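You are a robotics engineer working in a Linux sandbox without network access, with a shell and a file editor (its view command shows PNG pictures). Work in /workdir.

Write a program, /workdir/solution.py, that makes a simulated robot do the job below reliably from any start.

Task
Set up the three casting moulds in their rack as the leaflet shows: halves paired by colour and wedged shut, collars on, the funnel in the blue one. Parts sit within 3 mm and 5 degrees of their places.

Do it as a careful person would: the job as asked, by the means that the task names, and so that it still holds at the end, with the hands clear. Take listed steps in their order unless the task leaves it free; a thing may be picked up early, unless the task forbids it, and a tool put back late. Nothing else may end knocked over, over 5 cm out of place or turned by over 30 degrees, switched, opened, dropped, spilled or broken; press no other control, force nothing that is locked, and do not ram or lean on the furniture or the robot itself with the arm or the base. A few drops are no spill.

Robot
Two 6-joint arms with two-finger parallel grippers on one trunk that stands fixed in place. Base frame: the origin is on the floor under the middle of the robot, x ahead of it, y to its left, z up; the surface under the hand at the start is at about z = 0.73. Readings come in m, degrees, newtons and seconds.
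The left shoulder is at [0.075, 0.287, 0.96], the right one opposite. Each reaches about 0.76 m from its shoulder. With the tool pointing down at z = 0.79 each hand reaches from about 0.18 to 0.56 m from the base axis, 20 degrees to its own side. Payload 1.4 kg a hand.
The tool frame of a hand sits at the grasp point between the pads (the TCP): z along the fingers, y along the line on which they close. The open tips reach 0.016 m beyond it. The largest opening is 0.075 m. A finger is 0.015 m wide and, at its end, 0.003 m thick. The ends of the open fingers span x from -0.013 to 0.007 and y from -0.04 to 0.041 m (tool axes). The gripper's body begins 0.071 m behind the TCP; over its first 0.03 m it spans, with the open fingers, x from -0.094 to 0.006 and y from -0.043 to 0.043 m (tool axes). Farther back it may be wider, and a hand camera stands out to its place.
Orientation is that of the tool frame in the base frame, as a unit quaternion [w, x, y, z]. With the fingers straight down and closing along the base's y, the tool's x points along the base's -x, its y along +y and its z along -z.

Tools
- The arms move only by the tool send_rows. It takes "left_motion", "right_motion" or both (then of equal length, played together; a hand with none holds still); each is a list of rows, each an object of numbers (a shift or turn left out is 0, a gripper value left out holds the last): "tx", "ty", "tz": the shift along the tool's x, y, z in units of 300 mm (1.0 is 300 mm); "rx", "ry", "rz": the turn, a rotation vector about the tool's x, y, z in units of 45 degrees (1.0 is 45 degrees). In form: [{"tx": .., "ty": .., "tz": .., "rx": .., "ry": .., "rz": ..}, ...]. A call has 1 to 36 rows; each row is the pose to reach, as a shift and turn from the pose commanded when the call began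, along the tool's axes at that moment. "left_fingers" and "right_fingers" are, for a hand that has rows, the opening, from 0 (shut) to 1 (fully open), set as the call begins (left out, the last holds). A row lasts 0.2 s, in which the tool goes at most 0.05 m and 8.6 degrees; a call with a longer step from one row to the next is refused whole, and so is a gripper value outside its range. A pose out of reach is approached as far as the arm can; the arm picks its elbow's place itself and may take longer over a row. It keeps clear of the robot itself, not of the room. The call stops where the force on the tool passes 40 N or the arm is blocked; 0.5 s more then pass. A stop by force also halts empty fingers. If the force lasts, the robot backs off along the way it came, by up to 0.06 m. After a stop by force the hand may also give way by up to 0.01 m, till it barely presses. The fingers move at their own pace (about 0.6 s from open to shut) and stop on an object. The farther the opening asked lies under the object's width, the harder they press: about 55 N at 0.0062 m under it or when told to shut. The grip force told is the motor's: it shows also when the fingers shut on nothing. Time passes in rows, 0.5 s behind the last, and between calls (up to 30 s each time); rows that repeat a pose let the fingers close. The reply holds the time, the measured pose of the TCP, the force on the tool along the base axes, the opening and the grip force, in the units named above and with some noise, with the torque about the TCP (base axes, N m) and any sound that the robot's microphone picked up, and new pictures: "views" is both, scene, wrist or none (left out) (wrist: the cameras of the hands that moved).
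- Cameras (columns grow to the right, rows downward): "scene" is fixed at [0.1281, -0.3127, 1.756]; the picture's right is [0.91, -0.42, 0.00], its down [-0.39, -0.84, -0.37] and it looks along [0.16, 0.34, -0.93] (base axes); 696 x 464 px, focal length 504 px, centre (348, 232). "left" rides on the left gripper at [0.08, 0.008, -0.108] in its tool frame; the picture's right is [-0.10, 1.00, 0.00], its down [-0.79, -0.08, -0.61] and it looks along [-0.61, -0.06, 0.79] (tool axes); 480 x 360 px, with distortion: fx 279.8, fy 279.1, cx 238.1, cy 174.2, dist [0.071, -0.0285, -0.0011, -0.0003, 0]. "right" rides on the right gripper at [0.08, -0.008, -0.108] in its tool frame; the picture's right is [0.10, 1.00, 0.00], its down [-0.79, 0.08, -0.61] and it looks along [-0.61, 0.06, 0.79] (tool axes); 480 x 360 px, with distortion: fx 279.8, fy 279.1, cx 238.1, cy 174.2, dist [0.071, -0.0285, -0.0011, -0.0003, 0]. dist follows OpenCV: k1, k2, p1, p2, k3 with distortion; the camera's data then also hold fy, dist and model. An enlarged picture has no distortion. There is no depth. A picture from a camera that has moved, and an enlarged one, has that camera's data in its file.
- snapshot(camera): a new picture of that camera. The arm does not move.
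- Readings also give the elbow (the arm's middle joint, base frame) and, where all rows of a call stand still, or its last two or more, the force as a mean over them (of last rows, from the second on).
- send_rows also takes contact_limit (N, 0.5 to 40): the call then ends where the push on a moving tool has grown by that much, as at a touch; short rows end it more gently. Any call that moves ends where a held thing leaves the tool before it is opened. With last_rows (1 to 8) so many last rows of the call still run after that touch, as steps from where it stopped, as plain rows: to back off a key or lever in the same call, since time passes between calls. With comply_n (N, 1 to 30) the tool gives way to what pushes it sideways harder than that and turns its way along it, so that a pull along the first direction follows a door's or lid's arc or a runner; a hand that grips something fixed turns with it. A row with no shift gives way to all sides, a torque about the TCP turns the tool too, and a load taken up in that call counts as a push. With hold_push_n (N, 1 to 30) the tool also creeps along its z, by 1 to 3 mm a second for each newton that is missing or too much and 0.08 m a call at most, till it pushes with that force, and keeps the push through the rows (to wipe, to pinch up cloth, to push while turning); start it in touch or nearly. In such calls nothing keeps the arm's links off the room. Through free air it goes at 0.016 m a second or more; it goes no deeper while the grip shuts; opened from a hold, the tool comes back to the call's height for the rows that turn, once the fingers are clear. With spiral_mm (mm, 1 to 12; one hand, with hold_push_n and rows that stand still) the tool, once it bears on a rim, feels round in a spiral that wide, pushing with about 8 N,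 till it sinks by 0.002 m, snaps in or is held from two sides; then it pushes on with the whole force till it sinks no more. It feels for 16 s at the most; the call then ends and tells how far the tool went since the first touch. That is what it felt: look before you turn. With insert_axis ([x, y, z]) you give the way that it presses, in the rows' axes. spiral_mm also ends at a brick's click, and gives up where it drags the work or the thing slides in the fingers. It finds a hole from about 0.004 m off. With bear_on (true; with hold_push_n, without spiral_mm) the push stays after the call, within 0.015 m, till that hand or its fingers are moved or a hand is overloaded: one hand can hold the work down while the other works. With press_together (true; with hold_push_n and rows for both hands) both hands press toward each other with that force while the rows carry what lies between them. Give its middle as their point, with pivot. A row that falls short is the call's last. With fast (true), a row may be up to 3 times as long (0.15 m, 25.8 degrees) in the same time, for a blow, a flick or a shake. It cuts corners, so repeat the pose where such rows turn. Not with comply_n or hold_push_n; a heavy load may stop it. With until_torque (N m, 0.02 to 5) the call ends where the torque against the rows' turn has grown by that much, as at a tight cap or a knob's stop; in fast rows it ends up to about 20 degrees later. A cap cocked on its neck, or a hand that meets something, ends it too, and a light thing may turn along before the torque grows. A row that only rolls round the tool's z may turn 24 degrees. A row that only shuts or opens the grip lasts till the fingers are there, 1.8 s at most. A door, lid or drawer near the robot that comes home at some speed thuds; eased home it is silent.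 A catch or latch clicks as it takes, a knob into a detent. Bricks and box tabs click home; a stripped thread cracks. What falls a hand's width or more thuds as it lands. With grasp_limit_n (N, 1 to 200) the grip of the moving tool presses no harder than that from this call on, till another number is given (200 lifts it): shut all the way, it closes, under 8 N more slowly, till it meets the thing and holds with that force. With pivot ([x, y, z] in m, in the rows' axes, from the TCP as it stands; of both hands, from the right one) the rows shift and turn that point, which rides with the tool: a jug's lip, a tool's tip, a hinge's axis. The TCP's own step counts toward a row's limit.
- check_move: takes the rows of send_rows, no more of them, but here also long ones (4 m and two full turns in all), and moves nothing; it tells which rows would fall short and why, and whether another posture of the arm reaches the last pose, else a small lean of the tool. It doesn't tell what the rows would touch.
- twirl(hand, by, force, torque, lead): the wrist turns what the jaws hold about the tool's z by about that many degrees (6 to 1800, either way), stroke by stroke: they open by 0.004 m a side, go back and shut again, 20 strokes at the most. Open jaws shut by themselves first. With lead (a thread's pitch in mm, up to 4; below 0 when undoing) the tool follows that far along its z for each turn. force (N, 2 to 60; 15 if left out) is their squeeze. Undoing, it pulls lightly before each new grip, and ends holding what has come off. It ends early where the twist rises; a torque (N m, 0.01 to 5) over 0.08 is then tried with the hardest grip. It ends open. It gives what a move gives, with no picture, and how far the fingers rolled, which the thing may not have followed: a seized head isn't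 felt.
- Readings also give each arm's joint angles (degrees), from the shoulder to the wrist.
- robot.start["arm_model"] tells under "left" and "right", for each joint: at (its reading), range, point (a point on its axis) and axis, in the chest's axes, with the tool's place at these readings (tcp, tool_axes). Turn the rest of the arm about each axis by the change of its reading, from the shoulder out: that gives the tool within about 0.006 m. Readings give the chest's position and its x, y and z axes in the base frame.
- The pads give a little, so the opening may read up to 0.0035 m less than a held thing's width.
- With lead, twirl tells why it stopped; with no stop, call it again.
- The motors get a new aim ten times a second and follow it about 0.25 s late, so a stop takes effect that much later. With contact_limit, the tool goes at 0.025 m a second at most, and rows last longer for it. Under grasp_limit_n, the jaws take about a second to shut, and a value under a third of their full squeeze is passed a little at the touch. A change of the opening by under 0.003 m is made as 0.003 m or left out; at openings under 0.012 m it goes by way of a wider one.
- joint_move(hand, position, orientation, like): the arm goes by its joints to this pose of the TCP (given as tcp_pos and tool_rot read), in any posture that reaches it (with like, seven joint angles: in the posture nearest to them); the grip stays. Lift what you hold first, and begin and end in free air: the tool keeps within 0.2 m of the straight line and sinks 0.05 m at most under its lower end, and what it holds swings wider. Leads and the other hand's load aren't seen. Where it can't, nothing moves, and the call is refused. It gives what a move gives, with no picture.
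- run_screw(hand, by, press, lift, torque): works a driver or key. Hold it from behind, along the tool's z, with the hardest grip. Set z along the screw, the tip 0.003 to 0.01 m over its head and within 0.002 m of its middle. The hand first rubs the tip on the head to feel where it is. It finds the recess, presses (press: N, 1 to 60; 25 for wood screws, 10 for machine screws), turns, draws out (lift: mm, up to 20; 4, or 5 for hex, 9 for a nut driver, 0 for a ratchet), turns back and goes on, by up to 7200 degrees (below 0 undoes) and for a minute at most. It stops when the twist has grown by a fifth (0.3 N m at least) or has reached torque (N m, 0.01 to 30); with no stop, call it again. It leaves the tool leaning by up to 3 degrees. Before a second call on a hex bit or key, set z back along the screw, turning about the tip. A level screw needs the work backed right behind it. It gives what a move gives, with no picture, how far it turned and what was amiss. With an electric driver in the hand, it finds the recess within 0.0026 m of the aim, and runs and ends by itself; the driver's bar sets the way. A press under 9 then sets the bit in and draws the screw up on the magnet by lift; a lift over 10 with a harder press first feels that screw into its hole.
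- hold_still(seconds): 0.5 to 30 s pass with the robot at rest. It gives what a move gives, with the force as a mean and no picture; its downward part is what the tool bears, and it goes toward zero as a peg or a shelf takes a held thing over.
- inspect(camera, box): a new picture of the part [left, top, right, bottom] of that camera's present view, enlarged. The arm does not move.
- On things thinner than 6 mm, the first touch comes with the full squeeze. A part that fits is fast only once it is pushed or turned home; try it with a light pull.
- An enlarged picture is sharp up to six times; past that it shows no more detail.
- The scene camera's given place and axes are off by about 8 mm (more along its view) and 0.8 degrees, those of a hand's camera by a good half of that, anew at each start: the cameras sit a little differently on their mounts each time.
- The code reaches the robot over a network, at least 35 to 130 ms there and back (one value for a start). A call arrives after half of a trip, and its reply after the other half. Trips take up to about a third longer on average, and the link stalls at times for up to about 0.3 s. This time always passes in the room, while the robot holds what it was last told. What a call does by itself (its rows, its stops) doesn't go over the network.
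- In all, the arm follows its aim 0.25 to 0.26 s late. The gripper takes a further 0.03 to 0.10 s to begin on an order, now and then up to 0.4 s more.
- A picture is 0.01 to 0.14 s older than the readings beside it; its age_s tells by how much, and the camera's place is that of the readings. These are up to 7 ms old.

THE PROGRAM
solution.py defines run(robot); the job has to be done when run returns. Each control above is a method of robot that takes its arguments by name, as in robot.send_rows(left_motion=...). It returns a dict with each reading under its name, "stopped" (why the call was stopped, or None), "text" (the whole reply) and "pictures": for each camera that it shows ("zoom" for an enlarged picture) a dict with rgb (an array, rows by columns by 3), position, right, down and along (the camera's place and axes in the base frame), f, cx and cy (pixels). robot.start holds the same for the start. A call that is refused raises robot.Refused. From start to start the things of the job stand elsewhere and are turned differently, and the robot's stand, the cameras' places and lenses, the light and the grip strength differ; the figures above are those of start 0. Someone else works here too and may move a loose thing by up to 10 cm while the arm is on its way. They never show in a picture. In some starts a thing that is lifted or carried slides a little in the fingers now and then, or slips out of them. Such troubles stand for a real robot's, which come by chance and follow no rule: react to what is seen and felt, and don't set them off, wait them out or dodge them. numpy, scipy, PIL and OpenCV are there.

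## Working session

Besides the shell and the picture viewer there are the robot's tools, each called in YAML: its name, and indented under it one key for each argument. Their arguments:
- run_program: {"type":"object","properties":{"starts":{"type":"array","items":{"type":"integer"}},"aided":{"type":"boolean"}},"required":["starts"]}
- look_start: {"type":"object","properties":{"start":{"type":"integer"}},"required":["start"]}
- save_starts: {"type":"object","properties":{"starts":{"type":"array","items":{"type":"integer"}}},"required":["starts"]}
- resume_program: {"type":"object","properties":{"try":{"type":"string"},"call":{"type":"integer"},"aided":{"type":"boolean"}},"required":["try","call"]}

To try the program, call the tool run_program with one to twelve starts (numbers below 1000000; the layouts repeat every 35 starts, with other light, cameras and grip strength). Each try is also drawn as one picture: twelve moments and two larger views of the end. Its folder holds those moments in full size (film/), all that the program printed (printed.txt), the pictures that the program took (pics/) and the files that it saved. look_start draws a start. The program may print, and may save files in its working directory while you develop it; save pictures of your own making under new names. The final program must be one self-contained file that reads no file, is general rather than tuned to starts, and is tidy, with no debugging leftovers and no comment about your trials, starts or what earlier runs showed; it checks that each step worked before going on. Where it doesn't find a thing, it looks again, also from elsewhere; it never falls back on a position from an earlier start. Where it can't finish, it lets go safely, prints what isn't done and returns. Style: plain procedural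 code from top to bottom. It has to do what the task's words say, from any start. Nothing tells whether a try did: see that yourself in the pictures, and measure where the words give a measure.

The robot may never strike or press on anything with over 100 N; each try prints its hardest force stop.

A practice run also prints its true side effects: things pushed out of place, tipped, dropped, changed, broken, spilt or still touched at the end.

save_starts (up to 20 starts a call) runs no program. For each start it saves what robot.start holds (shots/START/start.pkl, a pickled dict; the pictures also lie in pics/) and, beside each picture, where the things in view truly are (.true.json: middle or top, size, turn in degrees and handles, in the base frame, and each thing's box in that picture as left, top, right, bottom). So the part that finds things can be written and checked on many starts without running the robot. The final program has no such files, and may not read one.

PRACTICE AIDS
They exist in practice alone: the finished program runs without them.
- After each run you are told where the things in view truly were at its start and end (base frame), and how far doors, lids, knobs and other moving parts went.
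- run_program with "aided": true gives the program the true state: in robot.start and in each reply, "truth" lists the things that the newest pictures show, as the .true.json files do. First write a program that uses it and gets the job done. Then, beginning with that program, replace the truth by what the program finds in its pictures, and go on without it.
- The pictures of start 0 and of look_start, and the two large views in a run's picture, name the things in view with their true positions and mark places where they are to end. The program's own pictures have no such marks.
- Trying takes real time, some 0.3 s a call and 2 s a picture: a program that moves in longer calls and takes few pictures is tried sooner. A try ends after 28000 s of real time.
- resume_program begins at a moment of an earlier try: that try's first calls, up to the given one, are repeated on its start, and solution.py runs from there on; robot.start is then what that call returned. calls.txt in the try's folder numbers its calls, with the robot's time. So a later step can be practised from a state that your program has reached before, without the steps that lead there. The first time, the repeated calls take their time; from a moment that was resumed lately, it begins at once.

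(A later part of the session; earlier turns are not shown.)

View /workdir/tmp/a.png

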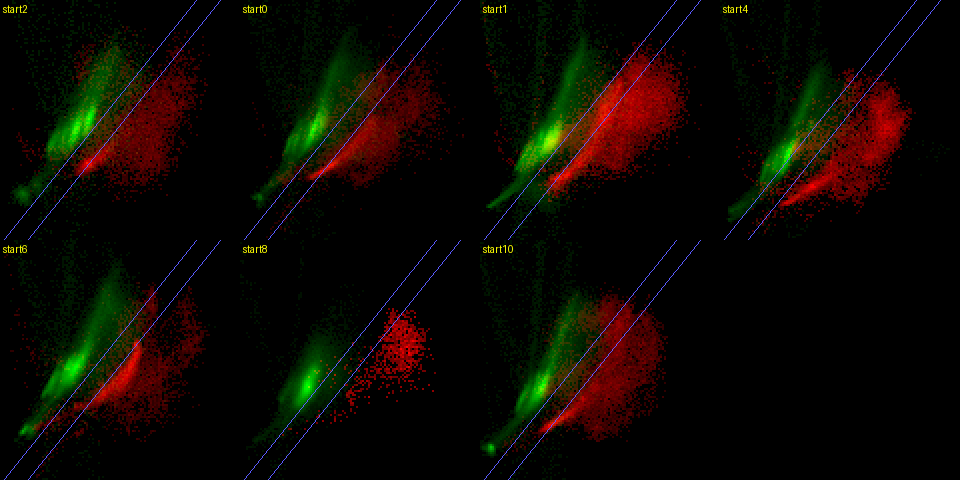

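```bash
cd /workdir && wc -l src/*.py dev/*.py && cat build.sh && cat src/p1_frames.py src/p2_shapes.py
```

```text
   143 src/p1_frames.py
   220 src/p2_shapes.py
   235 src/p3_vision.py
   253 src/p4_motion.py
   458 src/p5_seeing.py
   193 src/p6_planning.py
   413 src/p7_handling.py
    86 dev/base0.py
   154 dev/cal.py
    15 dev/e1.py
    34 dev/e2.py
    24 dev/e3.py
    35 dev/e4.py
    19 dev/e5.py
    28 dev/e6.py
    64 dev/hooks.py
    46 dev/lib.py
    14 dev/main.py
     9 dev/mont.py
  2443 total
#!/bin/bash
# usage: build.sh [dev script]; without one, builds the clean program
cd /workdir
if [ -z "$1" ]; then cat src/p*.py | grep -v '# dbg$' > solution.py; else cat src/p*.py dev/hooks.py "$@" > solution.py; fi
python -m py_compile solution.py
"""Set up the three casting moulds in their rack, in the order of the leaflet.

Lengths are in metres and angles in degrees.  A pose is a 4 x 4 matrix in the base frame.
The bench frame lies on the board under the middle of the rack, x towards its back wall.
"""
import heapq
from functools import lru_cache
from types import SimpleNamespace

import cv2
import numpy as np
from scipy.spatial import ConvexHull
from scipy.spatial.transform import Rotation

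S = SimpleNamespace()


# ---------------------------------------------------------------- frames

def turn(axis, degrees):
    angle = np.radians(np.asarray(degrees, float))
    i, j = {"x": (1, 2), "y": (2, 0), "z": (0, 1)}[axis]
    pose = np.broadcast_to(np.eye(4), angle.shape + (4, 4)).copy()
    pose[..., i, i] = pose[..., j, j] = np.cos(angle)
    pose[..., j, i], pose[..., i, j] = np.sin(angle), -np.sin(angle)
    return pose


def shift(x=0.0, y=0.0, z=0.0):
    offset = np.stack(np.broadcast_arrays(x, y, z), -1)
    pose = np.broadcast_to(np.eye(4), offset.shape[:-1] + (4, 4)).copy()
    pose[..., :3, 3] = offset
    return pose


def inverse(pose):
    result = pose.copy()
    result[..., :3, :3] = np.swapaxes(pose[..., :3, :3], -1, -2)
    result[..., :3, 3:] = -result[..., :3, :3] @ pose[..., :3, 3:]
    return result


def transform(pose, points):
    return np.asarray(points) @ np.swapaxes(pose[..., :3, :3], -1, -2) + pose[..., None, :3, 3]


def place_of(pose, point):
    return pose[..., :3, :3] @ np.asarray(point, float) + pose[..., :3, 3]


def from_vector(vector):
    """The pose for a rotation vector in radians followed by a shift."""
    pose = shift(*vector[3:])
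    pose[:3, :3] = Rotation.from_rotvec(vector[:3]).as_matrix()
    return pose


def to_vector(pose):
    return np.concatenate([Rotation.from_matrix(pose[..., :3, :3]).as_rotvec(), pose[..., :3, 3]], -1)


def nudged(pose, point, change):
    """A pose turned about one of its points and shifted, both along the base axes."""
    pivot = place_of(pose, point)
    return shift(*pivot) @ from_vector(change) @ shift(*-pivot) @ pose


def change_between(before, after, point):
    return np.r_[to_vector(after @ inverse(before))[:3], place_of(after, point) - place_of(before, point)]


def length(vectors):
    return np.sqrt((vectors * vectors).sum(-1))


def unit(vectors):
    return vectors / (length(vectors)[..., None] + 1e-12)


def heading(pose):
    return np.degrees(np.arctan2(pose[1, 0] - pose[0, 1], pose[0, 0] + pose[1, 1]))


def ramp(value, zero, one):
    return np.clip((value - zero) / (one - zero), 0, 1)


# ---------------------------------------------------------------- arms

SIDE = {"left": 1, "right": -1}
OTHER = {"left": "right", "right": "left"}
JOINT_LOW = np.array([-148.0, -88, 2, -88, 2, -118])
JOINT_HIGH = np.array([173.0, 118, 175, 88, 178, 118])
PARKED = np.array([-55.0, -25, 105, 75, 90, 0])
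OVERVIEW = np.array([25.0, -15, 105, 80, 90, 25])
DOWN = turn("y", 180)
OPEN = 0.075


def link_poses(hand, q):
    """Poses of the upper arm, the forearm, the wrist link and the tool at joint angles q."""
    side, q = SIDE[hand], np.moveaxis(np.asarray(q, float), -1, 0)
    upper = shift(0.06, 0.3 * side, 0.96) @ turn("z", -side * q[0]) @ shift(0.02) @ turn("y", q[1])
    fore = upper @ shift(z=0.264) @ turn("y", q[2] - 90)
    wrist = fore @ shift(0.245, 0, 0.06) @ turn("y", q[3])
    flange = wrist @ shift(0.074) @ turn("z", side * (q[4] - 90)) @ turn("x", -side * q[5])
    return upper, fore, wrist, flange @ shift(0.1663, 0, -0.044) @ turn("y", 90)


def tool_at(hand, q):
    return link_poses(hand, q)[3]


def joints_for(hand, tool):
    """Joint angles that give a tool pose; they hold NaN where it is out of reach."""
    side = SIDE[hand]
    wrist = place_of(tool, (-0.044, 0, -0.1663)) - (0.06, 0.3 * side, 0.96)
    swing = np.arctan2(wrist[..., 1], wrist[..., 0])
    local = turn("z", -np.degrees(swing)) @ tool
    yaw = np.arcsin(np.clip(local[..., 1, 2], -1, 1))
    pitch = np.arctan2(-local[..., 2, 2], local[..., 0, 2]) % (2 * np.pi)
    pitch = np.where(pitch > 1.5 * np.pi, pitch - 2 * np.pi, pitch)
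    rest = turn("z", -np.degrees(yaw)) @ turn("y", -np.degrees(pitch)) @ local
    roll = np.arctan2(rest[..., 2, 1], rest[..., 1, 1])
    out = np.hypot(wrist[..., 0], wrist[..., 1]) - 0.02 - 0.074 * np.cos(pitch)
    up = wrist[..., 2] + 0.074 * np.sin(pitch)
    upper, fore = 0.264, np.hypot(0.245, 0.06)
    cosine = (out ** 2 + up ** 2 - upper ** 2 - fore ** 2) / (2 * upper * fore)
    bend = np.arccos(np.where(abs(cosine) < 0.995, cosine, np.nan))
    shoulder = np.arctan2(out, up) - np.arctan2(fore * np.sin(bend), upper + fore * np.cos(bend))
    elbow = bend + np.arctan2(0.06, 0.245)
    angles = [-side * swing, shoulder, elbow, pitch - shoulder - elbow + np.pi / 2, side * yaw + np.pi / 2, -side * roll]
    return np.degrees(np.stack(angles, -1))


def joint_room(q):
    """Degrees left to the nearest joint stop; negative where there is no such posture."""
    return np.nan_to_num(np.minimum(q - JOINT_LOW, JOINT_HIGH - q).min(-1), nan=-99.0)


def camera_mount(hand):
    side = SIDE[hand]
    return shift(0.08, 0.008 * side, -0.1085) @ turn("z", 90 + 5.57 * side) @ turn("x", -37.7)


# ---------------------------------------------------------------- shapes
# A shape has points on its edges, to be matched with pictures, and convex solids, which hide
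# things and must not be hit.  An edge point is a row: place, direction, the normals of the
# faces on its left and right, their colours, and whether it shows in outline only.

PLAIN, WHITE, STRIPE, BLUE, GREEN, YELLOW, BROWN, RED, WOOD, DARK = range(10)
COLOUR_NAMES = {BLUE: "blue", GREEN: "green", YELLOW: "yellow"}
SLOTS = {BLUE: 0.1, GREEN: 0.0, YELLOW: -0.1}
BOARD = (-0.209, 0.121, -0.42, 0.42)
COUNTS = {"half": 6, "wedge": 3, "collar": 3, "funnel": 1}
TABLE_Z, FLOOR_Z, RIB_Z, MOULD_Z = -0.012, 0.020, 0.032, 0.105
BACK_X, JOINT_X, FRONT_X, HOLDER_X = 0.0345, 0.0065, -0.0215, -0.1593
RING = (-0.119, -0.365, 0.0)


def edge(start, end, left, right, colours, step, outline=False):
    start, end = np.asarray(start, float), np.asarray(end, float)
    count = max(1, int(length(end - start) / step))
    points = start + np.outer((np.arange(count) + 1) / (count + 1), end - start)
    return np.c_[points, np.tile(np.r_[unit(end - start), left, right, colours, outline], (count, 1))]


def moved_edges(pose, edges):
    vectors = edges[:, :12].reshape(-1, 4, 3) @ pose[:3, :3].T
    vectors[:, 0] += pose[:3, 3]
    return np.c_[vectors.reshape(-1, 12), edges[:, 12:]]


def profile_sides(profile):
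    """Start, end, outward normal and previous normal of each side of an anticlockwise x-z profile."""
    corners = np.array([(x, 0.0, z) for x, z in profile])
    ends = np.roll(corners, -1, 0)
    normals = unit(np.cross((0, 1, 0), ends - corners))
    return zip(corners, ends, normals, np.roll(normals, 1, 0))


def prism_edges(profile, near, far, colour, step):
    y, both, edges = np.array([0.0, 1, 0]), (colour, colour), []
    for start, end, normal, previous in profile_sides(profile):
        edges += [edge(start + near * y, start + far * y, normal, previous, both, step),
                  edge(start + near * y, end + near * y, -y, normal, both, step),
                  edge(end + far * y, start + far * y, y, normal, both, step)]
    return np.vstack(edges)


def lathe_edges(profile, colour):
    rings, lines = [], []
    for start, end, normal, previous in profile_sides(profile):
        if normal @ previous < 0.9:
            rings.append(np.r_[start, 0, 1, 0, normal, previous, colour, colour, 0])
        if normal[0] > 0.3:
            left, right = turn("z", (-5, 5))[:, :3, :3] @ normal
            lines.append(edge(start, end, left, right, (colour, colour), 0.003, True))
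    return np.vstack([moved_edges(pose, np.vstack(rings + lines)) for pose in turn("z", np.arange(0, 360, 10))])


def patch_edges(pose, half_x, half_y, colours, step=0.004):
    corners = [(-half_x, -half_y, 0), (half_x, -half_y, 0), (half_x, half_y, 0), (-half_x, half_y, 0)]
    sides = [edge(corners[i - 1], corners[i], (0, 0, 1), (0, 0, 1), colours, step) for i in range(4)]
    return moved_edges(pose, np.vstack(sides))


def solid(corners):
    corners = np.array(corners, float)
    middle = (corners.min(0) + corners.max(0)) / 2
    planes = np.unique(ConvexHull(corners).equations.round(7) + 0.0, axis=0)
    return SimpleNamespace(corners=corners, planes=planes, middle=middle, radius=length(corners - middle).max())


def moved_solid(pose, body):
    return SimpleNamespace(corners=transform(pose, body.corners), planes=body.planes @ inverse(pose),
                           middle=place_of(pose, body.middle), radius=body.radius)


def rectangle(x0, x1, z0, z1):
    return [(x0, z0), (x1, z0), (x1, z1), (x0, z1)]


def prism(profile, near, far):
    return solid([(x, y, z) for x, z in profile for y in (near, far)])


def lathe(profile):
    return solid([(r * np.cos(a), r * np.sin(a), z) for r, z in profile for a in np.arange(12) * np.pi / 6])


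def shape(edges, solids, rests=(), twins=(), axial=False):
    """rests are the turns in which it lies on a level surface, twins the moves after which it looks
    nearly the same; axial shapes are round about z."""
    corners = np.vstack([body.corners for body in solids])
    middle = (corners.min(0) + corners.max(0)) / 2
    rests = [rest @ shift(*-middle) for rest in rests]
    rests = [shift(z=-transform(rest, corners)[:, 2].min()) @ rest for rest in rests]
    return SimpleNamespace(edges=np.vstack(edges), solids=solids, corners=corners, middle=middle, rests=rests,
                           twins=[np.eye(4), *twins], axial=axial)


def half_shape():
    """A mould half stands on its origin with its cavity towards x."""
    profile = rectangle(-0.014, 0.014, 0, 0.085)
    block = prism_edges(profile, -0.029, 0.029, WHITE, 0.004)
    block = block[length(block[:, :3] - (0.014, 0, 0.085)) > 0.0145]
    rim = np.array([[0.013, 0, 0.085, 0, 1, 0, -1, 0, 0.1, 0, 0, 1, WHITE, WHITE, 0]])
    notch = [moved_edges(shift(0.014) @ turn("z", angle), rim) for angle in range(105, 256, 15)]
    top = patch_edges(shift(-0.009, 0, 0.085), 0.004, 0.027, (STRIPE, PLAIN))
    back = patch_edges(shift(-0.014, 0, 0.076) @ turn("y", -90), 0.007, 0.027, (STRIPE, PLAIN))
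    rests = [*turn("y", (0, 90, -90)), *turn("x", (90, -90))]
    twins = [shift(z=0.0425) @ turn(axis, 180) @ shift(z=-0.0425) for axis in "xyz"]
    return shape([block, top, back] + notch, [prism(profile, -0.029, 0.029)], rests, twins)


def wedge_shape():
    """A wedge stands on its thin end, its flat face through the origin and towards x."""
    profile = [(-0.007, 0), (0, 0), (0, 0.07), (-0.018, 0.07)]
    rests = [*turn("y", (0, -81, 90, -55, 55)), *turn("x", (90, -90))]
    bisector = shift(-0.00625, 0, 0.035) @ turn("y", -4.465)
    twin = bisector @ turn("z", 180) @ inverse(bisector)
    return shape([prism_edges(profile, -0.02, 0.02, BROWN, 0.003)], [prism(profile, -0.02, 0.02)], rests, [twin])


def collar_shape():
    profile = [(0.0075, 0), (0.0118, 0), (0.0118, 0.008), (0.0195, 0.008), (0.0195, 0.026), (0.012, 0.026)]
    edges = lathe_edges(profile, WHITE)
    edges = edges[np.hypot(edges[:, 0], edges[:, 1]) > 0.01]
    return shape([edges], [lathe(profile[1:3]), lathe(profile[3:5])], turn("y", (0, 90, 180)), axial=True)


def funnel_shape():
    profile = [(0.004, 0), (0.0067, 0), (0.0067, 0.02), (0.016, 0.02), (0.016, 0.023), (0.0075, 0.023),
               (0.028, 0.048), (0.028, 0.06), (0.025, 0.06), (0.025, 0.049), (0.004, 0.024)]
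    edges = lathe_edges(profile, RED)
    inner = (edges[:, 2] > 0.0235) & (edges[:, 2] < 0.055) & (edges[:, 14] == 0) & (np.hypot(edges[:, 0], edges[:, 1]) < 0.027)
    solids = [lathe(profile[1:3]), lathe(profile[3:5]), lathe(profile[5:8])]
    return shape([edges[~inner]], solids, turn("y", (0, 66, 180)), axial=True)


def bench_shape():
    """The rack on its board, with the rails that hold the wedges and the ring that holds the funnel."""
    front = [(-0.056, FLOOR_Z), (-0.0295, FLOOR_Z), (-0.0355, 0.062), (-0.056, 0.062)]
    trough = [(-0.056, 0), (0.056, 0), (0.056, 0.07), (BACK_X, 0.07), (BACK_X, FLOOR_Z)] + front[1:]
    board = rectangle(*BOARD[:2], TABLE_Z, 0)
    edges = [prism_edges(trough, -0.155, 0.155, WOOD, 0.008), prism_edges(board, *BOARD[2:], WOOD, 0.02)]
    solids = [prism(part, -0.155, 0.155) for part in
              (rectangle(-0.056, 0.056, 0, FLOOR_Z), rectangle(BACK_X, 0.056, FLOOR_Z, 0.07), front)]
    for colour, y in SLOTS.items():
        edges += [patch_edges(shift(-0.047, y, 0.062), 0.007, 0.025, (colour, PLAIN)),
                  patch_edges(shift(-0.056, y, 0.0415) @ turn("y", -90), 0.0105, 0.025, (colour, PLAIN))]
        for near in (y + 0.0305, y - 0.0375):
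            ribs = prism_edges(rectangle(-0.025, 0.034, FLOOR_Z, RIB_Z), near, near + 0.007, PLAIN, 0.007)
            edges.append(ribs[(ribs[:, 2] > RIB_Z - 1e-4) & (abs(ribs[:, 3]) > 0.9)])
    for x in (-0.171, -0.153):
        rail = rectangle(x, x + 0.0054, 0, 0.024)
        edges.append(prism_edges(rail, -0.11, 0.11, PLAIN, 0.02))
        solids.append(prism(rail, -0.11, 0.11))
    segment = solid([(r * np.cos(a), r * np.sin(a), z) for r in (0.01, 0.02) for a in np.radians((0, 30, 60)) for z in (0, 0.021)])
    ring = [moved_solid(shift(*RING) @ pose, segment) for pose in turn("z", np.arange(0, 360, 60))]
    return shape(edges, solids + ring + [prism(board, *BOARD[2:])])


def leaflet_shape():
    """The leaflet leans back from its lower edge, which lies on the origin."""
    sheet = patch_edges(turn("y", -60) @ shift(0.15), 0.15, 0.21, (WHITE, PLAIN), 0.008)
    return shape([sheet], [prism([(-0.002, 0), (0.19, 0), (0.155, 0.265), (0.15, 0.265)], -0.21, 0.21)])


# Sections of a finger: z in the tool frame, the x of its two edges, and its thickness.
FINGER = np.array([(0.0153, 0.0018, 0.006, 0.0022), (0.0103, -0.0077, 0.0064, 0.003), (0.0008, -0.0157, 0.0071, 0.0042),
                   (-0.0092, -0.0225, 0.0079, 0.005), (-0.0212, -0.0301, 0.0089, 0.0073), (-0.0322, -0.0372, 0.0097, 0.0113),
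                   (-0.0412, -0.058, 0.0104, 0.0141), (-0.06, -0.095, 0.012, 0.026)])


def finger_outline():
    """The open fingers as the hand's own camera sees them."""
    edges, facing = [], (0.6, 0, -0.8)
    for side in (1, -1):
        inner = [(back, side * OPEN / 2, z) for z, back, _, _ in FINGER[5::-1]]
        outer = [(front, side * (OPEN / 2 + thick), z) for z, _, front, thick in FINGER[:7]]
        line = np.array(inner + outer)[::side]
        edges += [edge(a, b, facing, facing, (DARK, PLAIN), length(b - a) / 4.5) for a, b in zip(line, line[1:])]
    edges = np.vstack(edges)
    return SimpleNamespace(edges=edges, solids=[], corners=edges[:, :3], middle=np.zeros(3))


def hand_solids(opening):
    """What hides the view from a hand's camera, in the tool frame."""
    solids = [prism(rectangle(-0.095, 0.01, -0.1, -0.067), -0.07, 0.07)]
    for side in (1, -1):
        for sections in (FINGER[:5], FINGER[4:]):
            solids.append(solid([(x + np.sign(x) * 0.001, side * (opening / 2 + y), z + 0.001) for z, back, front, thick in sections
                                 for x in (back - 0.002, front) for y in (-0.0005, thick + 0.001)]))
    return solids


def hand_balls(opening):
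    """Balls (x, y, z, radius) in the tool frame that fill the fingers, the gripper and its camera."""
    balls = []
    for z in (0.0145, 0.009, 0.002, -0.006, -0.015, -0.026, -0.039, -0.053):
        back, front, thick = (np.interp(-z, -FINGER[:, 0], FINGER[:, i]) for i in (1, 2, 3))
        radius = max(thick / 2, 0.0015)
        for x in np.linspace(back + radius - 0.002, front - radius, 2 + int((front - back) / (0.008 + thick))):
            balls += [(x, side * (opening / 2 + radius), z, radius) for side in (1, -1)]
    wide = max(0.03, opening / 2 + 0.012)
    balls += [(x, y, -0.077, 0.018) for x in (-0.083, -0.043, -0.003) for y in (-wide, 0, wide)]
    balls += [(-0.05, 0, z, 0.044) for z in (-0.11, -0.14, -0.17)]
    balls += [(x, 0, -0.125, 0.018) for x in (0.005, 0.03, 0.055)]
    balls += [(0.09 + x, y, -0.119 + z, 0.012) for x, z in ((0.012, 0), (-0.012, 0), (0, 0.012), (0, -0.012)) for y in (-0.014, 0.014)]
    return np.array(balls)


SHAPES = {"half": half_shape(), "wedge": wedge_shape(), "collar": collar_shape(), "funnel": funnel_shape(),
          "bench": bench_shape(), "leaflet": leaflet_shape()}
FORE_BALLS = np.array([(0, 0, 0, 0.055)] + [(x, 0, 0.06, 0.045) for x in (0.06, 0.12, 0.18, 0.245)])
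WRIST_BALLS = np.array([(0.04, 0, 0, 0.045), (0.074, 0, 0.03, 0.04)])
TRUNK = [prism(rectangle(-0.09, 0.15, 0.87, 0.893), -0.42, 0.42), prism(rectangle(-0.09, -0.02, 0.893, 1.9), -0.04, 0.04)]
TRUNK += [moved_solid(shift(0.065, y), lathe([(0.06, 0.893), (0.06, 1.01)])) for y in (-0.3, 0.3)]
TABLE = prism(rectangle(-0.6, 0.6, -0.1, TABLE_Z), -0.9, 0.9)
LOOSE_ZONE = prism(rectangle(-0.22, 0.25, -0.1, 0.085), -0.5, 0.5)
LEAFLET_ZONE = prism([(0.12, -0.1), (0.5, -0.1), (0.5, 0.26), (0.25, 0.26), (0.12, 0.02)], -0.45, 0.45)
```

```bash
cd /workdir && cat src/p3_vision.py
```

```text
# ---------------------------------------------------------------- pictures

NO_FIT = SimpleNamespace(score=0.0, support=0.0, weakest=0.0, tint=0.0, share=0.0, count=0)


def colour_maps(rgb):
    """How well each pixel fits each colour, from 0 to 1."""
    red, green, blue = np.moveaxis(np.log(rgb + 8), -1, 0)
    a, b, value = red - green, blue - green, rgb.max(-1)
    maps = np.zeros((10,) + value.shape, np.float32)
    strong = ramp(-b - a, 0.4, 0.7)
    maps[BLUE] = ramp(b, 0.25, 0.45)
    maps[GREEN] = strong * ramp(a, 0.12, 0.02)
    maps[YELLOW] = strong - maps[GREEN]
    maps[STRIPE] = maps[BLUE] + strong
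    reddish = ramp(a + 0.8 * b, 0.08, 0.2)
    maps[RED] = reddish * np.maximum(ramp(a, 0.7, 0.9), ramp(a + 1.6 * b, 0.1, 0.25))
    maps[BROWN] = reddish * ramp(a, 1.15, 0.95)
    neutral = ramp(np.hypot(a - 0.03, b + 0.04), 0.3, 0.14)
    maps[WHITE] = neutral * ramp(value, 30, 70)
    maps[DARK] = neutral * ramp(value, 100, 50)
    maps[WOOD] = ramp(a - b, 0.15, 0.35) * (1 - strong) * (1 - reddish)
    return maps


def make_view(picture, camera, blockers=()):
    smooth = cv2.GaussianBlur(picture["rgb"].astype(np.float32), (0, 0), 0.7)
    return SimpleNamespace(camera=camera, blockers=list(blockers), smooth=smooth, colours=colour_maps(smooth),
                           focal=np.array([picture["f"], picture.get("fy", picture["f"])]),
                           centre=np.array([picture["cx"], picture["cy"]]) - 0.5,
                           dist=np.array(picture.get("dist", np.zeros(5)), float),
                           size=np.array(smooth.shape[1::-1]), features=None)


def project(view, points):
    local = (points - view.camera[..., None, :3, 3]) @ view.camera[..., :3, :3]
    depth = np.maximum(local[..., 2], 1e-3)
    x, y = local[..., 0] / depth, local[..., 1] / depth
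    k1, k2, p1, p2, _ = view.dist
    r = np.minimum(x * x + y * y, 1.3)
    gain = 1 + k1 * r + k2 * r * r
    bent = [x * gain + 2 * p1 * x * y + p2 * (r + 2 * x * x), y * gain + p1 * (r + 2 * y * y) + 2 * p2 * x * y]
    return np.stack(bent, -1) * view.focal + view.centre, depth


def in_frame(view, pixels, border=4):
    return ((pixels > border) & (pixels < view.size - 1 - border)).all(-1)


def point_on_level(view, pixel, z):
    """Where the ray through a pixel comes down to the height z."""
    flat = (np.asarray(pixel, float) - view.centre) / view.focal
    flat = cv2.undistortPoints(flat.reshape(1, 1, 2), np.eye(3), view.dist).ravel()
    ray = view.camera[:3, :3] @ np.r_[flat, 1]
    return view.camera[:3, 3] + ray * (z - view.camera[2, 3]) / min(ray[2], -0.05)


def hidden(solids, points, eye):
    if not solids:
        return np.zeros(len(points), bool)
    planes = np.vstack([body.planes for body in solids])
    firsts = np.cumsum([0] + [len(body.planes) for body in solids[:-1]])
    outside = points @ planes[:, :3].T + planes[:, 3] + 0.0004
    rate = (eye - points) @ planes[:, :3].T + 1e-12
    enter = np.maximum.reduceat(np.where(rate < 0, -outside / rate, 0), firsts, 1)
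    leave = np.minimum.reduceat(np.where(rate > 0, -outside / rate, 1), firsts, 1)
    return (np.maximum(enter, 0) < np.minimum(leave, 1)).any(1)


def in_the_way(view, solids, form, pose):
    """Those solids that lie near the line of sight to a shape."""
    eye, middle = view.camera[:3, 3], place_of(pose, form.middle)
    size, sight = length(form.corners - form.middle).max(), middle - eye
    near = []
    for body in solids:
        part = np.clip((body.middle - eye) @ sight / (sight @ sight), 0, 1)
        if length(eye + part * sight - body.middle) < body.radius + size:
            near.append(body)
    return near


def edges_in_view(view, form, pose, blockers):
    """The edge points of a shape that show: places, pixels, left normals and the colours on both sides."""
    eye = place_of(inverse(pose), view.camera[:3, 3])
    edges = form.edges
    sight = unit(eye - edges[:, :3])
    left, right = (edges[:, 6:9] * sight).sum(1), (edges[:, 9:12] * sight).sum(1)
    clear = (np.maximum(left, right) > 0.12) & (np.minimum(abs(left), abs(right)) > 0.06)
    shows = np.where(edges[:, 14] > 0, left * right < 0, clear)
    if len(form.solids) > 1:
        shows[shows] = ~hidden(form.solids, edges[shows, :3], eye)
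    edges, faces = edges[shows], np.c_[left, right][shows] > 0
    points = transform(pose, edges[:, :3])
    pixels = project(view, points)[0]
    keep = in_frame(view, pixels)
    keep[keep] = ~hidden(blockers, points[keep], view.camera[:3, 3])
    edges, faces, points, pixels = edges[keep], faces[keep], points[keep], pixels[keep]
    along = unit(project(view, points + edges[:, 3:6] @ pose[:3, :3].T * 1e-4)[0] - pixels)
    colours = edges[:, 12:14].astype(int)
    own = faces & (colours != PLAIN)
    signs = np.where(own, 1.0, -0.5) * (np.where(own, colours, colours[:, ::-1]) != PLAIN)
    return SimpleNamespace(points=points, pixels=pixels, normals=along[:, ::-1] * (1, -1), share=len(points) / max(1, shows.sum()),
                           colours=np.where(own, colours, colours[:, ::-1]), signs=signs)


def colour_at(view, colours, pixels):
    spots = np.clip(np.rint(pixels).astype(int), 0, view.size - 1)
    return view.colours[colours, spots[..., 1], spots[..., 0]]


def match_edges(view, seen, reach):
    """For each edge point, the offset along its normal to the likeliest edge, and that edge's strength."""
    offsets = np.arange(-reach - 2, reach + 3)
    lines = seen.pixels[:, None] + offsets[:, None] * seen.normals[:, None]
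    along = seen.normals[:, None, ::-1] * (1, -1)
    profile = sum(cv2.remap(view.smooth, (lines + step * along).astype(np.float32), None, cv2.INTER_LINEAR,
                            borderMode=cv2.BORDER_REPLICATE) for step in (-1.5, 0, 1.5)) / 3
    slope = length(profile[:, 2:] - profile[:, :-2]) / 2
    before, peak, after = slope[:, :-2], slope[:, 1:-1], slope[:, 2:]
    strength = ramp(peak / (profile[:, 2:-2].mean(-1) + 40), 0.012, 0.07) * ((peak >= before) & (peak > after))
    fitting = (colour_at(view, seen.colours[:, :1], lines[:, 4:]) * seen.signs[:, :1]
               + colour_at(view, seen.colours[:, 1:], lines[:, :-4]) * seen.signs[:, 1:])
    merit = np.sqrt(strength) * (1.1 + fitting) * np.exp(-0.7 * (offsets[2:-2] / reach) ** 2)
    best = np.arange(len(merit)), merit.argmax(1)
    fine = 0.5 * (before[best] - after[best]) / np.minimum(before[best] - 2 * peak[best] + after[best], -1e-6)
    return offsets[2:-2][best[1]] + np.clip(fine, -1, 1), strength[best]


def belief(angles, shifts, frame=np.eye(4)):
    """Information matrix for a pose that is known to within these degrees and metres along a frame's axes."""
    axes = np.kron(np.eye(2), frame[:3, :3])
    return axes @ np.diag(1 / np.r_[np.radians(angles), shifts] ** 2) @ axes.T


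def fit_shape(view, form, pose, prior, blockers=(), reaches=(8, 5, 3, 2, 2), expected=None):
    """Moves a shape until its edges lie on those of the picture; prior ties it to the expected pose."""
    expected = pose if expected is None else expected
    blockers = in_the_way(view, view.blockers + list(blockers), form, pose)
    for reach in reaches:
        seen = edges_in_view(view, form, pose, blockers)
        if len(seen.points) < 12:
            return NO_FIT
        offsets, strength = match_edges(view, seen, reach)
        middle = place_of(pose, form.middle)
        local = transform(inverse(view.camera), seen.points)
        scaled = seen.normals * view.focal / local[:, 2:]
        slope = np.c_[scaled, -(scaled * local[:, :2]).sum(1) / local[:, 2]] @ view.camera[:3, :3].T
        jacobian = np.c_[np.cross(seen.points - middle, slope), slope]
        drift = change_between(expected, pose, form.middle)
        step, noise = np.zeros(6), max(1.0, reach / 2)
        for spread in (1.0, 0.5, 0.3, 0.3, 0.3):
            weight = np.sqrt(strength) / (1 + ((offsets - jacobian @ step) / (spread * reach)) ** 2) ** 2 / noise ** 2
            information = (jacobian.T * weight) @ jacobian
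            step = np.linalg.solve(information + prior, (jacobian.T * weight) @ offsets - prior @ drift)
        pose = nudged(pose, form.middle, step)
    backing = np.sqrt(strength) * np.exp(-((offsets - jacobian @ step) / 0.9) ** 2)
    facing = (seen.normals @ turn("z", np.arange(0, 180, 15))[:, :2, 0].T) ** 4
    support, weakest = backing.mean(), (backing @ facing / (facing.sum(0) + 0.5)).min()
    sides = seen.pixels[:, None] + seen.normals[:, None] * np.array([[2.0], [-2.0]])
    own = seen.signs > 0
    tints = [colour_at(view, colour, sides[own & (seen.colours == colour)]).mean() for colour in np.unique(seen.colours[own])
             if (own & (seen.colours == colour)).sum() > 5]
    tint = np.mean(tints) if tints else 0.0
    return SimpleNamespace(pose=pose, score=support * min(1.0, 0.25 + tint), support=support, weakest=weakest, tint=tint,
                           share=seen.share, count=len(seen.points), information=information, seen=seen)


def evidence(fit):
    """Ranks rival fits: of two equally good ones, the one that explains more edges wins."""
    return (fit.score - 0.4) * fit.count if fit.count else -99.0


def feature_maps(view):
    """The colour maps followed by maps of edges in eight directions, all widened for a coarse search."""
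    if view.features is None:
        light = view.smooth.mean(-1) + 40
        dx, dy = (cv2.Sobel(view.smooth, -1, i, 1 - i, scale=0.125) for i in (1, 0))
        xx, xy, yy = (dx * dx).sum(-1), (dx * dy).sum(-1), (dy * dy).sum(-1)
        strength = ramp(np.sqrt(xx + yy) / light, 0.02, 0.09)
        direction = np.arctan2(2 * xy, xx - yy)
        edges = [cv2.dilate((strength * ramp(np.cos(direction - k * np.pi / 4), 0.3, 0.85)).astype(np.float32), np.ones((2, 2)), anchor=(0, 0))
                 for k in range(8)]
        view.features = np.stack([cv2.copyMakeBorder(cv2.GaussianBlur(layer, (0, 0), 1.2), *[64] * 4, cv2.BORDER_CONSTANT)
                                  for layer in list(view.colours) + edges])
    return view.features


def slide_shape(view, form, poses, reach, blockers=(), stride=3, least_share=0.2):
    """Slides each pose over the picture by up to reach pixels; gives merits and poses, the best first."""
    features = feature_maps(view)
    _, rows, columns = features.shape
    steps = np.arange(-(min(reach, 57) // stride), min(reach, 57) // stride + 1) * stride
    slides = np.stack(np.meshgrid(steps, steps), -1).reshape(-1, 2).astype(int)
    blockers, found = in_the_way(view, view.blockers + list(blockers), form, poses[0]), []
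    for pose in poses:
        seen = edges_in_view(view, form, pose, blockers)
        if len(seen.points) < 15 or seen.share < least_share:
            continue
        some = np.linspace(0, len(seen.points) - 1, min(len(seen.points), len(form.edges) // 6 + 20)).astype(int)
        pixels, normals = seen.pixels[some], seen.normals[some]
        direction = np.rint(np.arctan2(normals[:, 1], normals[:, 0]) * 8 / np.pi).astype(int) % 8
        layers = np.r_[10 + direction, seen.colours[some].T.ravel()]
        signs = seen.signs[some].T.ravel()
        weights = np.r_[np.ones(len(some)), 0.5 * signs] / (len(some) + 0.5 * signs[signs > 0].sum() + 6)
        spots = np.rint(np.r_[pixels, pixels + 2.5 * normals, pixels - 2.5 * normals]).astype(int) + 64
        index = (layers * rows + spots[:, 1]) * columns + spots[:, 0]
        merits = weights @ features.ravel()[index[:, None] + slides @ (1, columns)]
        depth = project(view, seen.points)[1].mean()
        move = view.camera[:3, :2] @ (slides[merits.argmax()] / view.focal * depth)
        found.append((merits.max(), shift(*move) @ pose))
    return sorted(found, key=lambda item: -item[0])


def blobs(mask, smallest):
    """Middle and area of each patch of a mask, the largest first."""
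    count, _, stats, middles = cv2.connectedComponentsWithStats(mask.astype(np.uint8))
    return sorted([(middles[i], stats[i, 4]) for i in range(1, count) if stats[i, 4] >= smallest], key=lambda item: -item[1])


def outline_mask(view, solids, grow):
    mask = np.zeros(view.size[::-1], np.uint8)
    for body in solids:
        pixels, depth = project(view, body.corners)
        if (depth > 0.01).sum() > 2:
            cv2.fillConvexPoly(mask, cv2.convexHull(np.clip(pixels[depth > 0.01], -3000, 3000).astype(np.int32)), 1)
    return cv2.dilate(mask, np.ones((2 * grow + 1, 2 * grow + 1))) > 0


def find_shape(view, form, poses, reach, prior, blockers=(), tries=3, expected=None):
    """The best fit that comes of sliding these poses over the picture."""
    starts = slide_shape(view, form, poses, reach, blockers)[:tries]
    fits = [fit_shape(view, form, pose, prior, blockers, expected=expected) for _, pose in starts]
    return max(fits, key=evidence, default=NO_FIT)
```

```bash
cd /workdir && cat src/p4_motion.py
```

```text
# ---------------------------------------------------------------- moving the arms
# Plans are made in true joint angles.  They differ from the readings by an error that is
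# learnt from the pictures, and the readings trail the aim by the joints' friction.

FRICTION = np.array([0.2, 0.6, 0.3, 0.2, 0.3, 0.3])
PLAY = np.array([0.16, 0.04, 0.03, 0.04, 0.03, 0.05])
STIFFNESS = np.array([100.0, 100, 100, 100, 100, 100])
WEIGHTS = {"half": 1.7, "wedge": 0.2, "collar": 0.3, "funnel": 0.2}


class Trouble(Exception):
    """A step did not go as planned."""


def sag(q):
    """How far the links bend down at the joints, which grows with the lever of the gripper's weight."""
    slopes = np.radians(np.cumsum(q[..., 1:4], -1))
    wrist = 0.14 * np.sin(slopes[..., 2])
    elbow = wrist + 0.25 * np.sin(slopes[..., 1] - 0.24)
    shoulder = elbow + 0.264 * np.sin(slopes[..., 0])
    return np.stack([0 * wrist, 1.5 * (shoulder - 0.3), 1.5 * (elbow - 0.25), 2.5 * wrist, 0 * wrist, 0 * wrist], -1)


def joints_now(hand):
    return S.read[hand] + sag(S.read[hand]) + S.play[hand] + S.offset[hand]


def tool_now(hand):
    return tool_at(hand, joints_now(hand))


def held_by(hand):
    return S.held if S.held and S.held.hand == hand else None


def as_read(hand, q):
    return q - sag(q) - S.offset[hand]


def take_readings(reply):
    S.reply = reply  # dbg
    for hand in SIDE:
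        w, x, y, z = reply[hand + "_tool_rot"]
        tool = shift(*reply[hand + "_tcp_pos"])
        tool[:3, :3] = Rotation.from_quat([x, y, z, w]).as_matrix()
        q = joints_for(hand, tool)
        q = q if np.isfinite(q).all() else np.delete(np.array(reply[hand + "_joint angles"], float), 2)
        S.play[hand] = np.clip(S.play.get(hand, 0) + S.read.get(hand, q) - q, -PLAY, PLAY)
        S.read[hand] = q
        S.opening[hand] = reply[hand + "_opening"]
    if S.held:
        S.held.pose = tool_now(S.held.hand) @ S.held.grip


def send(hand, aims, step=0.04, **options):
    """Leads the arm through these joint aims in rows no longer than step; a stop on the way is a Trouble."""
    path, previous = [], S.aim[hand]
    for aim in aims:
        tools = tool_at(hand, np.linspace(previous, aim, 25))
        moves = to_vector(inverse(tools[:-1]) @ tools[1:])
        count = 24 * max(length(moves[:, 3:]).max() / step, np.degrees(length(moves[:, :3]).max()) / min(8.0, 400 * step))
        path += list(np.linspace(previous, aim, int(count) + 2)[1:])
        previous = aim
    while path:
        part, path = np.array(path[:36]), path[36:]
        moves = to_vector(inverse(tool_at(hand, S.aim[hand])) @ tool_at(hand, part))
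        rows = [dict(zip(("rx", "ry", "rz", "tx", "ty", "tz"), map(float, move / np.repeat((np.pi / 4, 0.3), 3)))) for move in moves]
        try:
            reply = S.robot.send_rows(**{hand + "_motion": rows}, **options)
        except S.robot.Refused as refusal:
            raise Trouble(f"the {hand} arm refused a move ({refusal})") from refusal
        take_readings(reply)
        S.aim[hand] = part[-1]
        if reply["stopped"] or "out of reach" in reply["text"]:
            S.aim, S.aim_known = dict(S.read), dict.fromkeys(SIDE, False)
            raise Trouble(f"the {hand} arm stopped short ({reply['stopped'] or 'out of reach'})")


def wind_up(hand, q, force):
    """How far the aim must lead the soft joints for the tool to exert a force."""
    levers = (tool_at(hand, q[..., None, :] + 0.01 * np.eye(6)) - tool_at(hand, q)[..., None, :, :])[..., :3, 3] / np.radians(0.01)
    return np.degrees(levers @ force / STIFFNESS)


def aim_for(hand, q, coming_from, force=(0, 0, 0)):
    """The aim that brings the joints to rest at q, against their friction and the load, pushing with a force."""
    weight = WEIGHTS[S.held.kind] if held_by(hand) else 0.0
    lead = wind_up(hand, q, np.add(force, (0, 0, weight)))
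    return as_read(hand, q) + lead + S.trim[hand] + (FRICTION + PLAY) * np.clip((q - coming_from) / 0.15, -1, 1)


def glide(hand, tool, step=0.02, force=(0, 0, 0)):
    """Moves the tool along a straight line, and at its end pushes with a force."""
    start = tool_now(hand)
    move = to_vector(inverse(start) @ tool)
    parts = np.linspace(0, 1, 2 + int(length(move[3:]) / 0.018))
    path = joints_for(hand, np.array([start @ from_vector(move * part) for part in parts]))
    if joint_room(as_read(hand, path[1:])).min() < 0:
        raise Trouble(f"the {hand} arm cannot follow a straight line here")
    send(hand, [*aim_for(hand, path[1:-1], path[:-2]), aim_for(hand, path[-1], path[-2], force)], step)
    _note("glide", hand, tool)  # dbg


def expect_at(hand, tool):
    """It is a Trouble if the tool has been held up on a way that should have been free."""
    if length(tool_now(hand)[:3, 3] - tool[:3, 3]) > 0.008:
        raise Trouble(f"the {hand} hand met something on its way")


def relax(hand):
    """Takes the tension out of the joints without moving them."""
    send(hand, [S.read[hand]], 0.008)


def set_fingers(hand, opening, **options):
    send(hand, [S.aim[hand]] * 4, **{hand + "_fingers": float(np.clip(opening / OPEN, 0, 1))}, **options)


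# ---------------------------------------------------------------- keeping clear

def solids_of(things):
    return [moved_solid(thing.pose, body) for thing in things for body in SHAPES[thing.kind].solids]


def surroundings(*but):
    return solids_of([thing for thing in [S.bench, S.leaflet] + S.parts if thing and not any(thing is x for x in but)])


def obstacles(*but):
    zones = [moved_solid(S.bench.pose, zone) for zone in ([TABLE] if S.leaflet else [TABLE, LEAFLET_ZONE])]
    return TRUNK + zones + surroundings(*but)


def ball_gaps(centres, radii, solids, enough=0.03):
    """For each set of balls, its distance from the nearest solid, counted up to enough."""
    flat, sizes = centres.reshape(-1, 3), np.broadcast_to(radii, centres.shape[:-1]).ravel()
    gaps = np.full(len(flat), enough)
    low, high = flat.T - sizes - enough, flat.T + sizes + enough
    for body in solids:
        least, most = body.corners.min(0), body.corners.max(0)
        near = np.flatnonzero((low[2] < most[2]) & (low[1] < most[1]) & (high[1] > least[1]))
        near = near[(low[0, near] < most[0]) & (high[0, near] > least[0]) & (high[2, near] > least[2])]
        beyond = (flat[near] @ body.planes[:, :3].T + body.planes[:, 3]).max(1, initial=-1.0) - sizes[near]
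        gaps[near] = np.minimum(gaps[near], beyond)
    return gaps.reshape(centres.shape[:-1]).min(-1)


@lru_cache(None)
def outer_points(kind):
    """Points on and between the corners of a part, to stand for it among obstacles."""
    corners = SHAPES[kind].corners[::1 if len(SHAPES[kind].corners) < 10 else 5]
    pairs = np.triu_indices(len(corners))
    return np.unique(((corners[pairs[0]] + corners[pairs[1]]) / 2).round(3), axis=0)


def arm_gaps(hand, q, opening, solids, load=None):
    """The room left round the arm at each posture; load holds the points of a carried part in the tool frame."""
    _, fore, wrist, tool = link_poses(hand, q)
    balls = hand_balls(opening)
    if load is not None:
        balls = np.vstack([balls, np.c_[load, np.zeros(len(load))]])
    groups = ((tool, balls), (wrist, WRIST_BALLS), (fore, FORE_BALLS))
    centres = np.concatenate([transform(pose, group[:, :3]) for pose, group in groups], -2)
    return ball_gaps(centres, np.concatenate([group[:, 3] for _, group in groups]), solids)


def joint_distance(a, b):
    return length((a - b) * (1, 1, 1, 0.6, 0.6, 0.3))


def leg_is_clear(hand, a, b, opening, solids, load):
    """Whether the arm keeps its distance from a to b; near the ends it may be as close as it is there."""
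    path = np.linspace(a, b, 3 + int(joint_distance(a, b) / 2))
    tips = tool_at(hand, path)[:, :3, 3]
    for group, enough in (([moved_solid(S.bench.pose, LOOSE_ZONE)], 0.01), (solids, 0.02)):
        gaps = arm_gaps(hand, path, opening, group, load)
        wanted = np.minimum(gaps[0] + 0.2 * length(tips - tips[0]), gaps[-1] + 0.2 * length(tips - tips[-1]))
        if (gaps < np.minimum(wanted, enough) - 0.002).any():
            return False
    return True


def find_route(hand, start, goal, opening, solids, load):
    """The shortest chain of postures that leads to the goal clear of everything, or None."""
    if leg_is_clear(hand, start, goal, opening, solids, load):
        return [goal]
    ends = tool_at(hand, np.array([start, goal]))
    raised = joints_for(hand, shift(z=np.array([0.03, 0.06, 0.1, 0.15]))[:, None] @ ends).reshape(-1, 6)
    between = start + S.random.rand(80, 1).round(1) * (goal - start) + S.random.randn(80, 6) * (10, 12, 12, 10, 8, 15) - (0, 12, 0, 0, 0, 0)
    ways = np.vstack([raised, between, OVERVIEW])
    ways = ways[joint_room(as_read(hand, ways)) > 2]
    nodes = np.vstack([start, goal, ways[arm_gaps(hand, ways, opening, solids, load) > 0.02]])
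    queue, done = [(0.0, 0.0, [0])], set()
    while queue:
        _, cost, chain = heapq.heappop(queue)
        last = chain[-1]
        if last in done or (last and not leg_is_clear(hand, nodes[chain[-2]], nodes[last], opening, solids, load)):
            continue
        if last == 1:
            return list(nodes[chain[1:]])
        done.add(last)
        for i in set(range(len(nodes))) - done:
            so_far = cost + joint_distance(nodes[last], nodes[i]) + 3
            heapq.heappush(queue, (so_far + 1.3 * joint_distance(nodes[i], nodes[1]), so_far, chain + [i]))
    return None


def regain_aim(hand):
    """After a stop the commanded pose is known only roughly; a move to an absolute pose settles it."""
    tool = tool_at(hand, S.aim[hand])
    x, y, z, w = Rotation.from_matrix(tool[:3, :3]).as_quat().tolist()
    try:
        take_readings(S.robot.joint_move(hand=hand, position=tool[:3, 3].tolist(), orientation=[w, x, y, z],
                                         like=np.insert(S.aim[hand], 2, 0).tolist()))
    except S.robot.Refused:
        return
    S.aim_known[hand] = True


def back_away(hand, distance):
    """Draws the hand back along its fingers, or else upwards, as far as the arm allows."""
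    tool = tool_now(hand)
    for end in [way for part in (1, 0.5) for way in (tool @ shift(z=-distance * part), shift(z=distance * part) @ tool)]:
        if joint_room(as_read(hand, joints_for(hand, end))) > 1:
            return glide(hand, end)


def travel(hand, goal, opening=None):
    """Brings an arm to a posture through free air, after the other arm has made way."""
    if goal is not PARKED and joint_distance(joints_now(OTHER[hand]), PARKED) > 15:
        travel(OTHER[hand], PARKED)
    held, width = held_by(hand), max(S.opening[hand], opening or 0)
    load = transform(held.grip, outer_points(held.kind)) if held else None
    for attempt in range(3):
        start = joints_now(hand)
        route = find_route(hand, start, goal, width, obstacles(held), load)
        if route:
            break
        if arm_gaps(hand, start, width, obstacles(held) + [moved_solid(S.bench.pose, LOOSE_ZONE)], load) < 0.015:
            back_away(hand, 0.04)
    else:
        raise Trouble(f"no clear way for the {hand} arm")
    S.trim[hand] *= 0.5
    before = ([start] + route)[-2]
    last_aim = aim_for(hand, goal, before)
    corners = [as_read(hand, q) for q in route[:-1] for _ in range(2)]
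    near_goal = last_aim + (before - goal) * min(0.3, 2 / (joint_distance(before, goal) + 1e-6))
    fingers = {hand + "_fingers": min(1.0, opening / OPEN)} if opening is not None else {}
    send(hand, corners + [near_goal, last_aim, last_aim], 0.03 if held else 0.045, **fingers)
    if not S.aim_known[hand]:
        regain_aim(hand)
```

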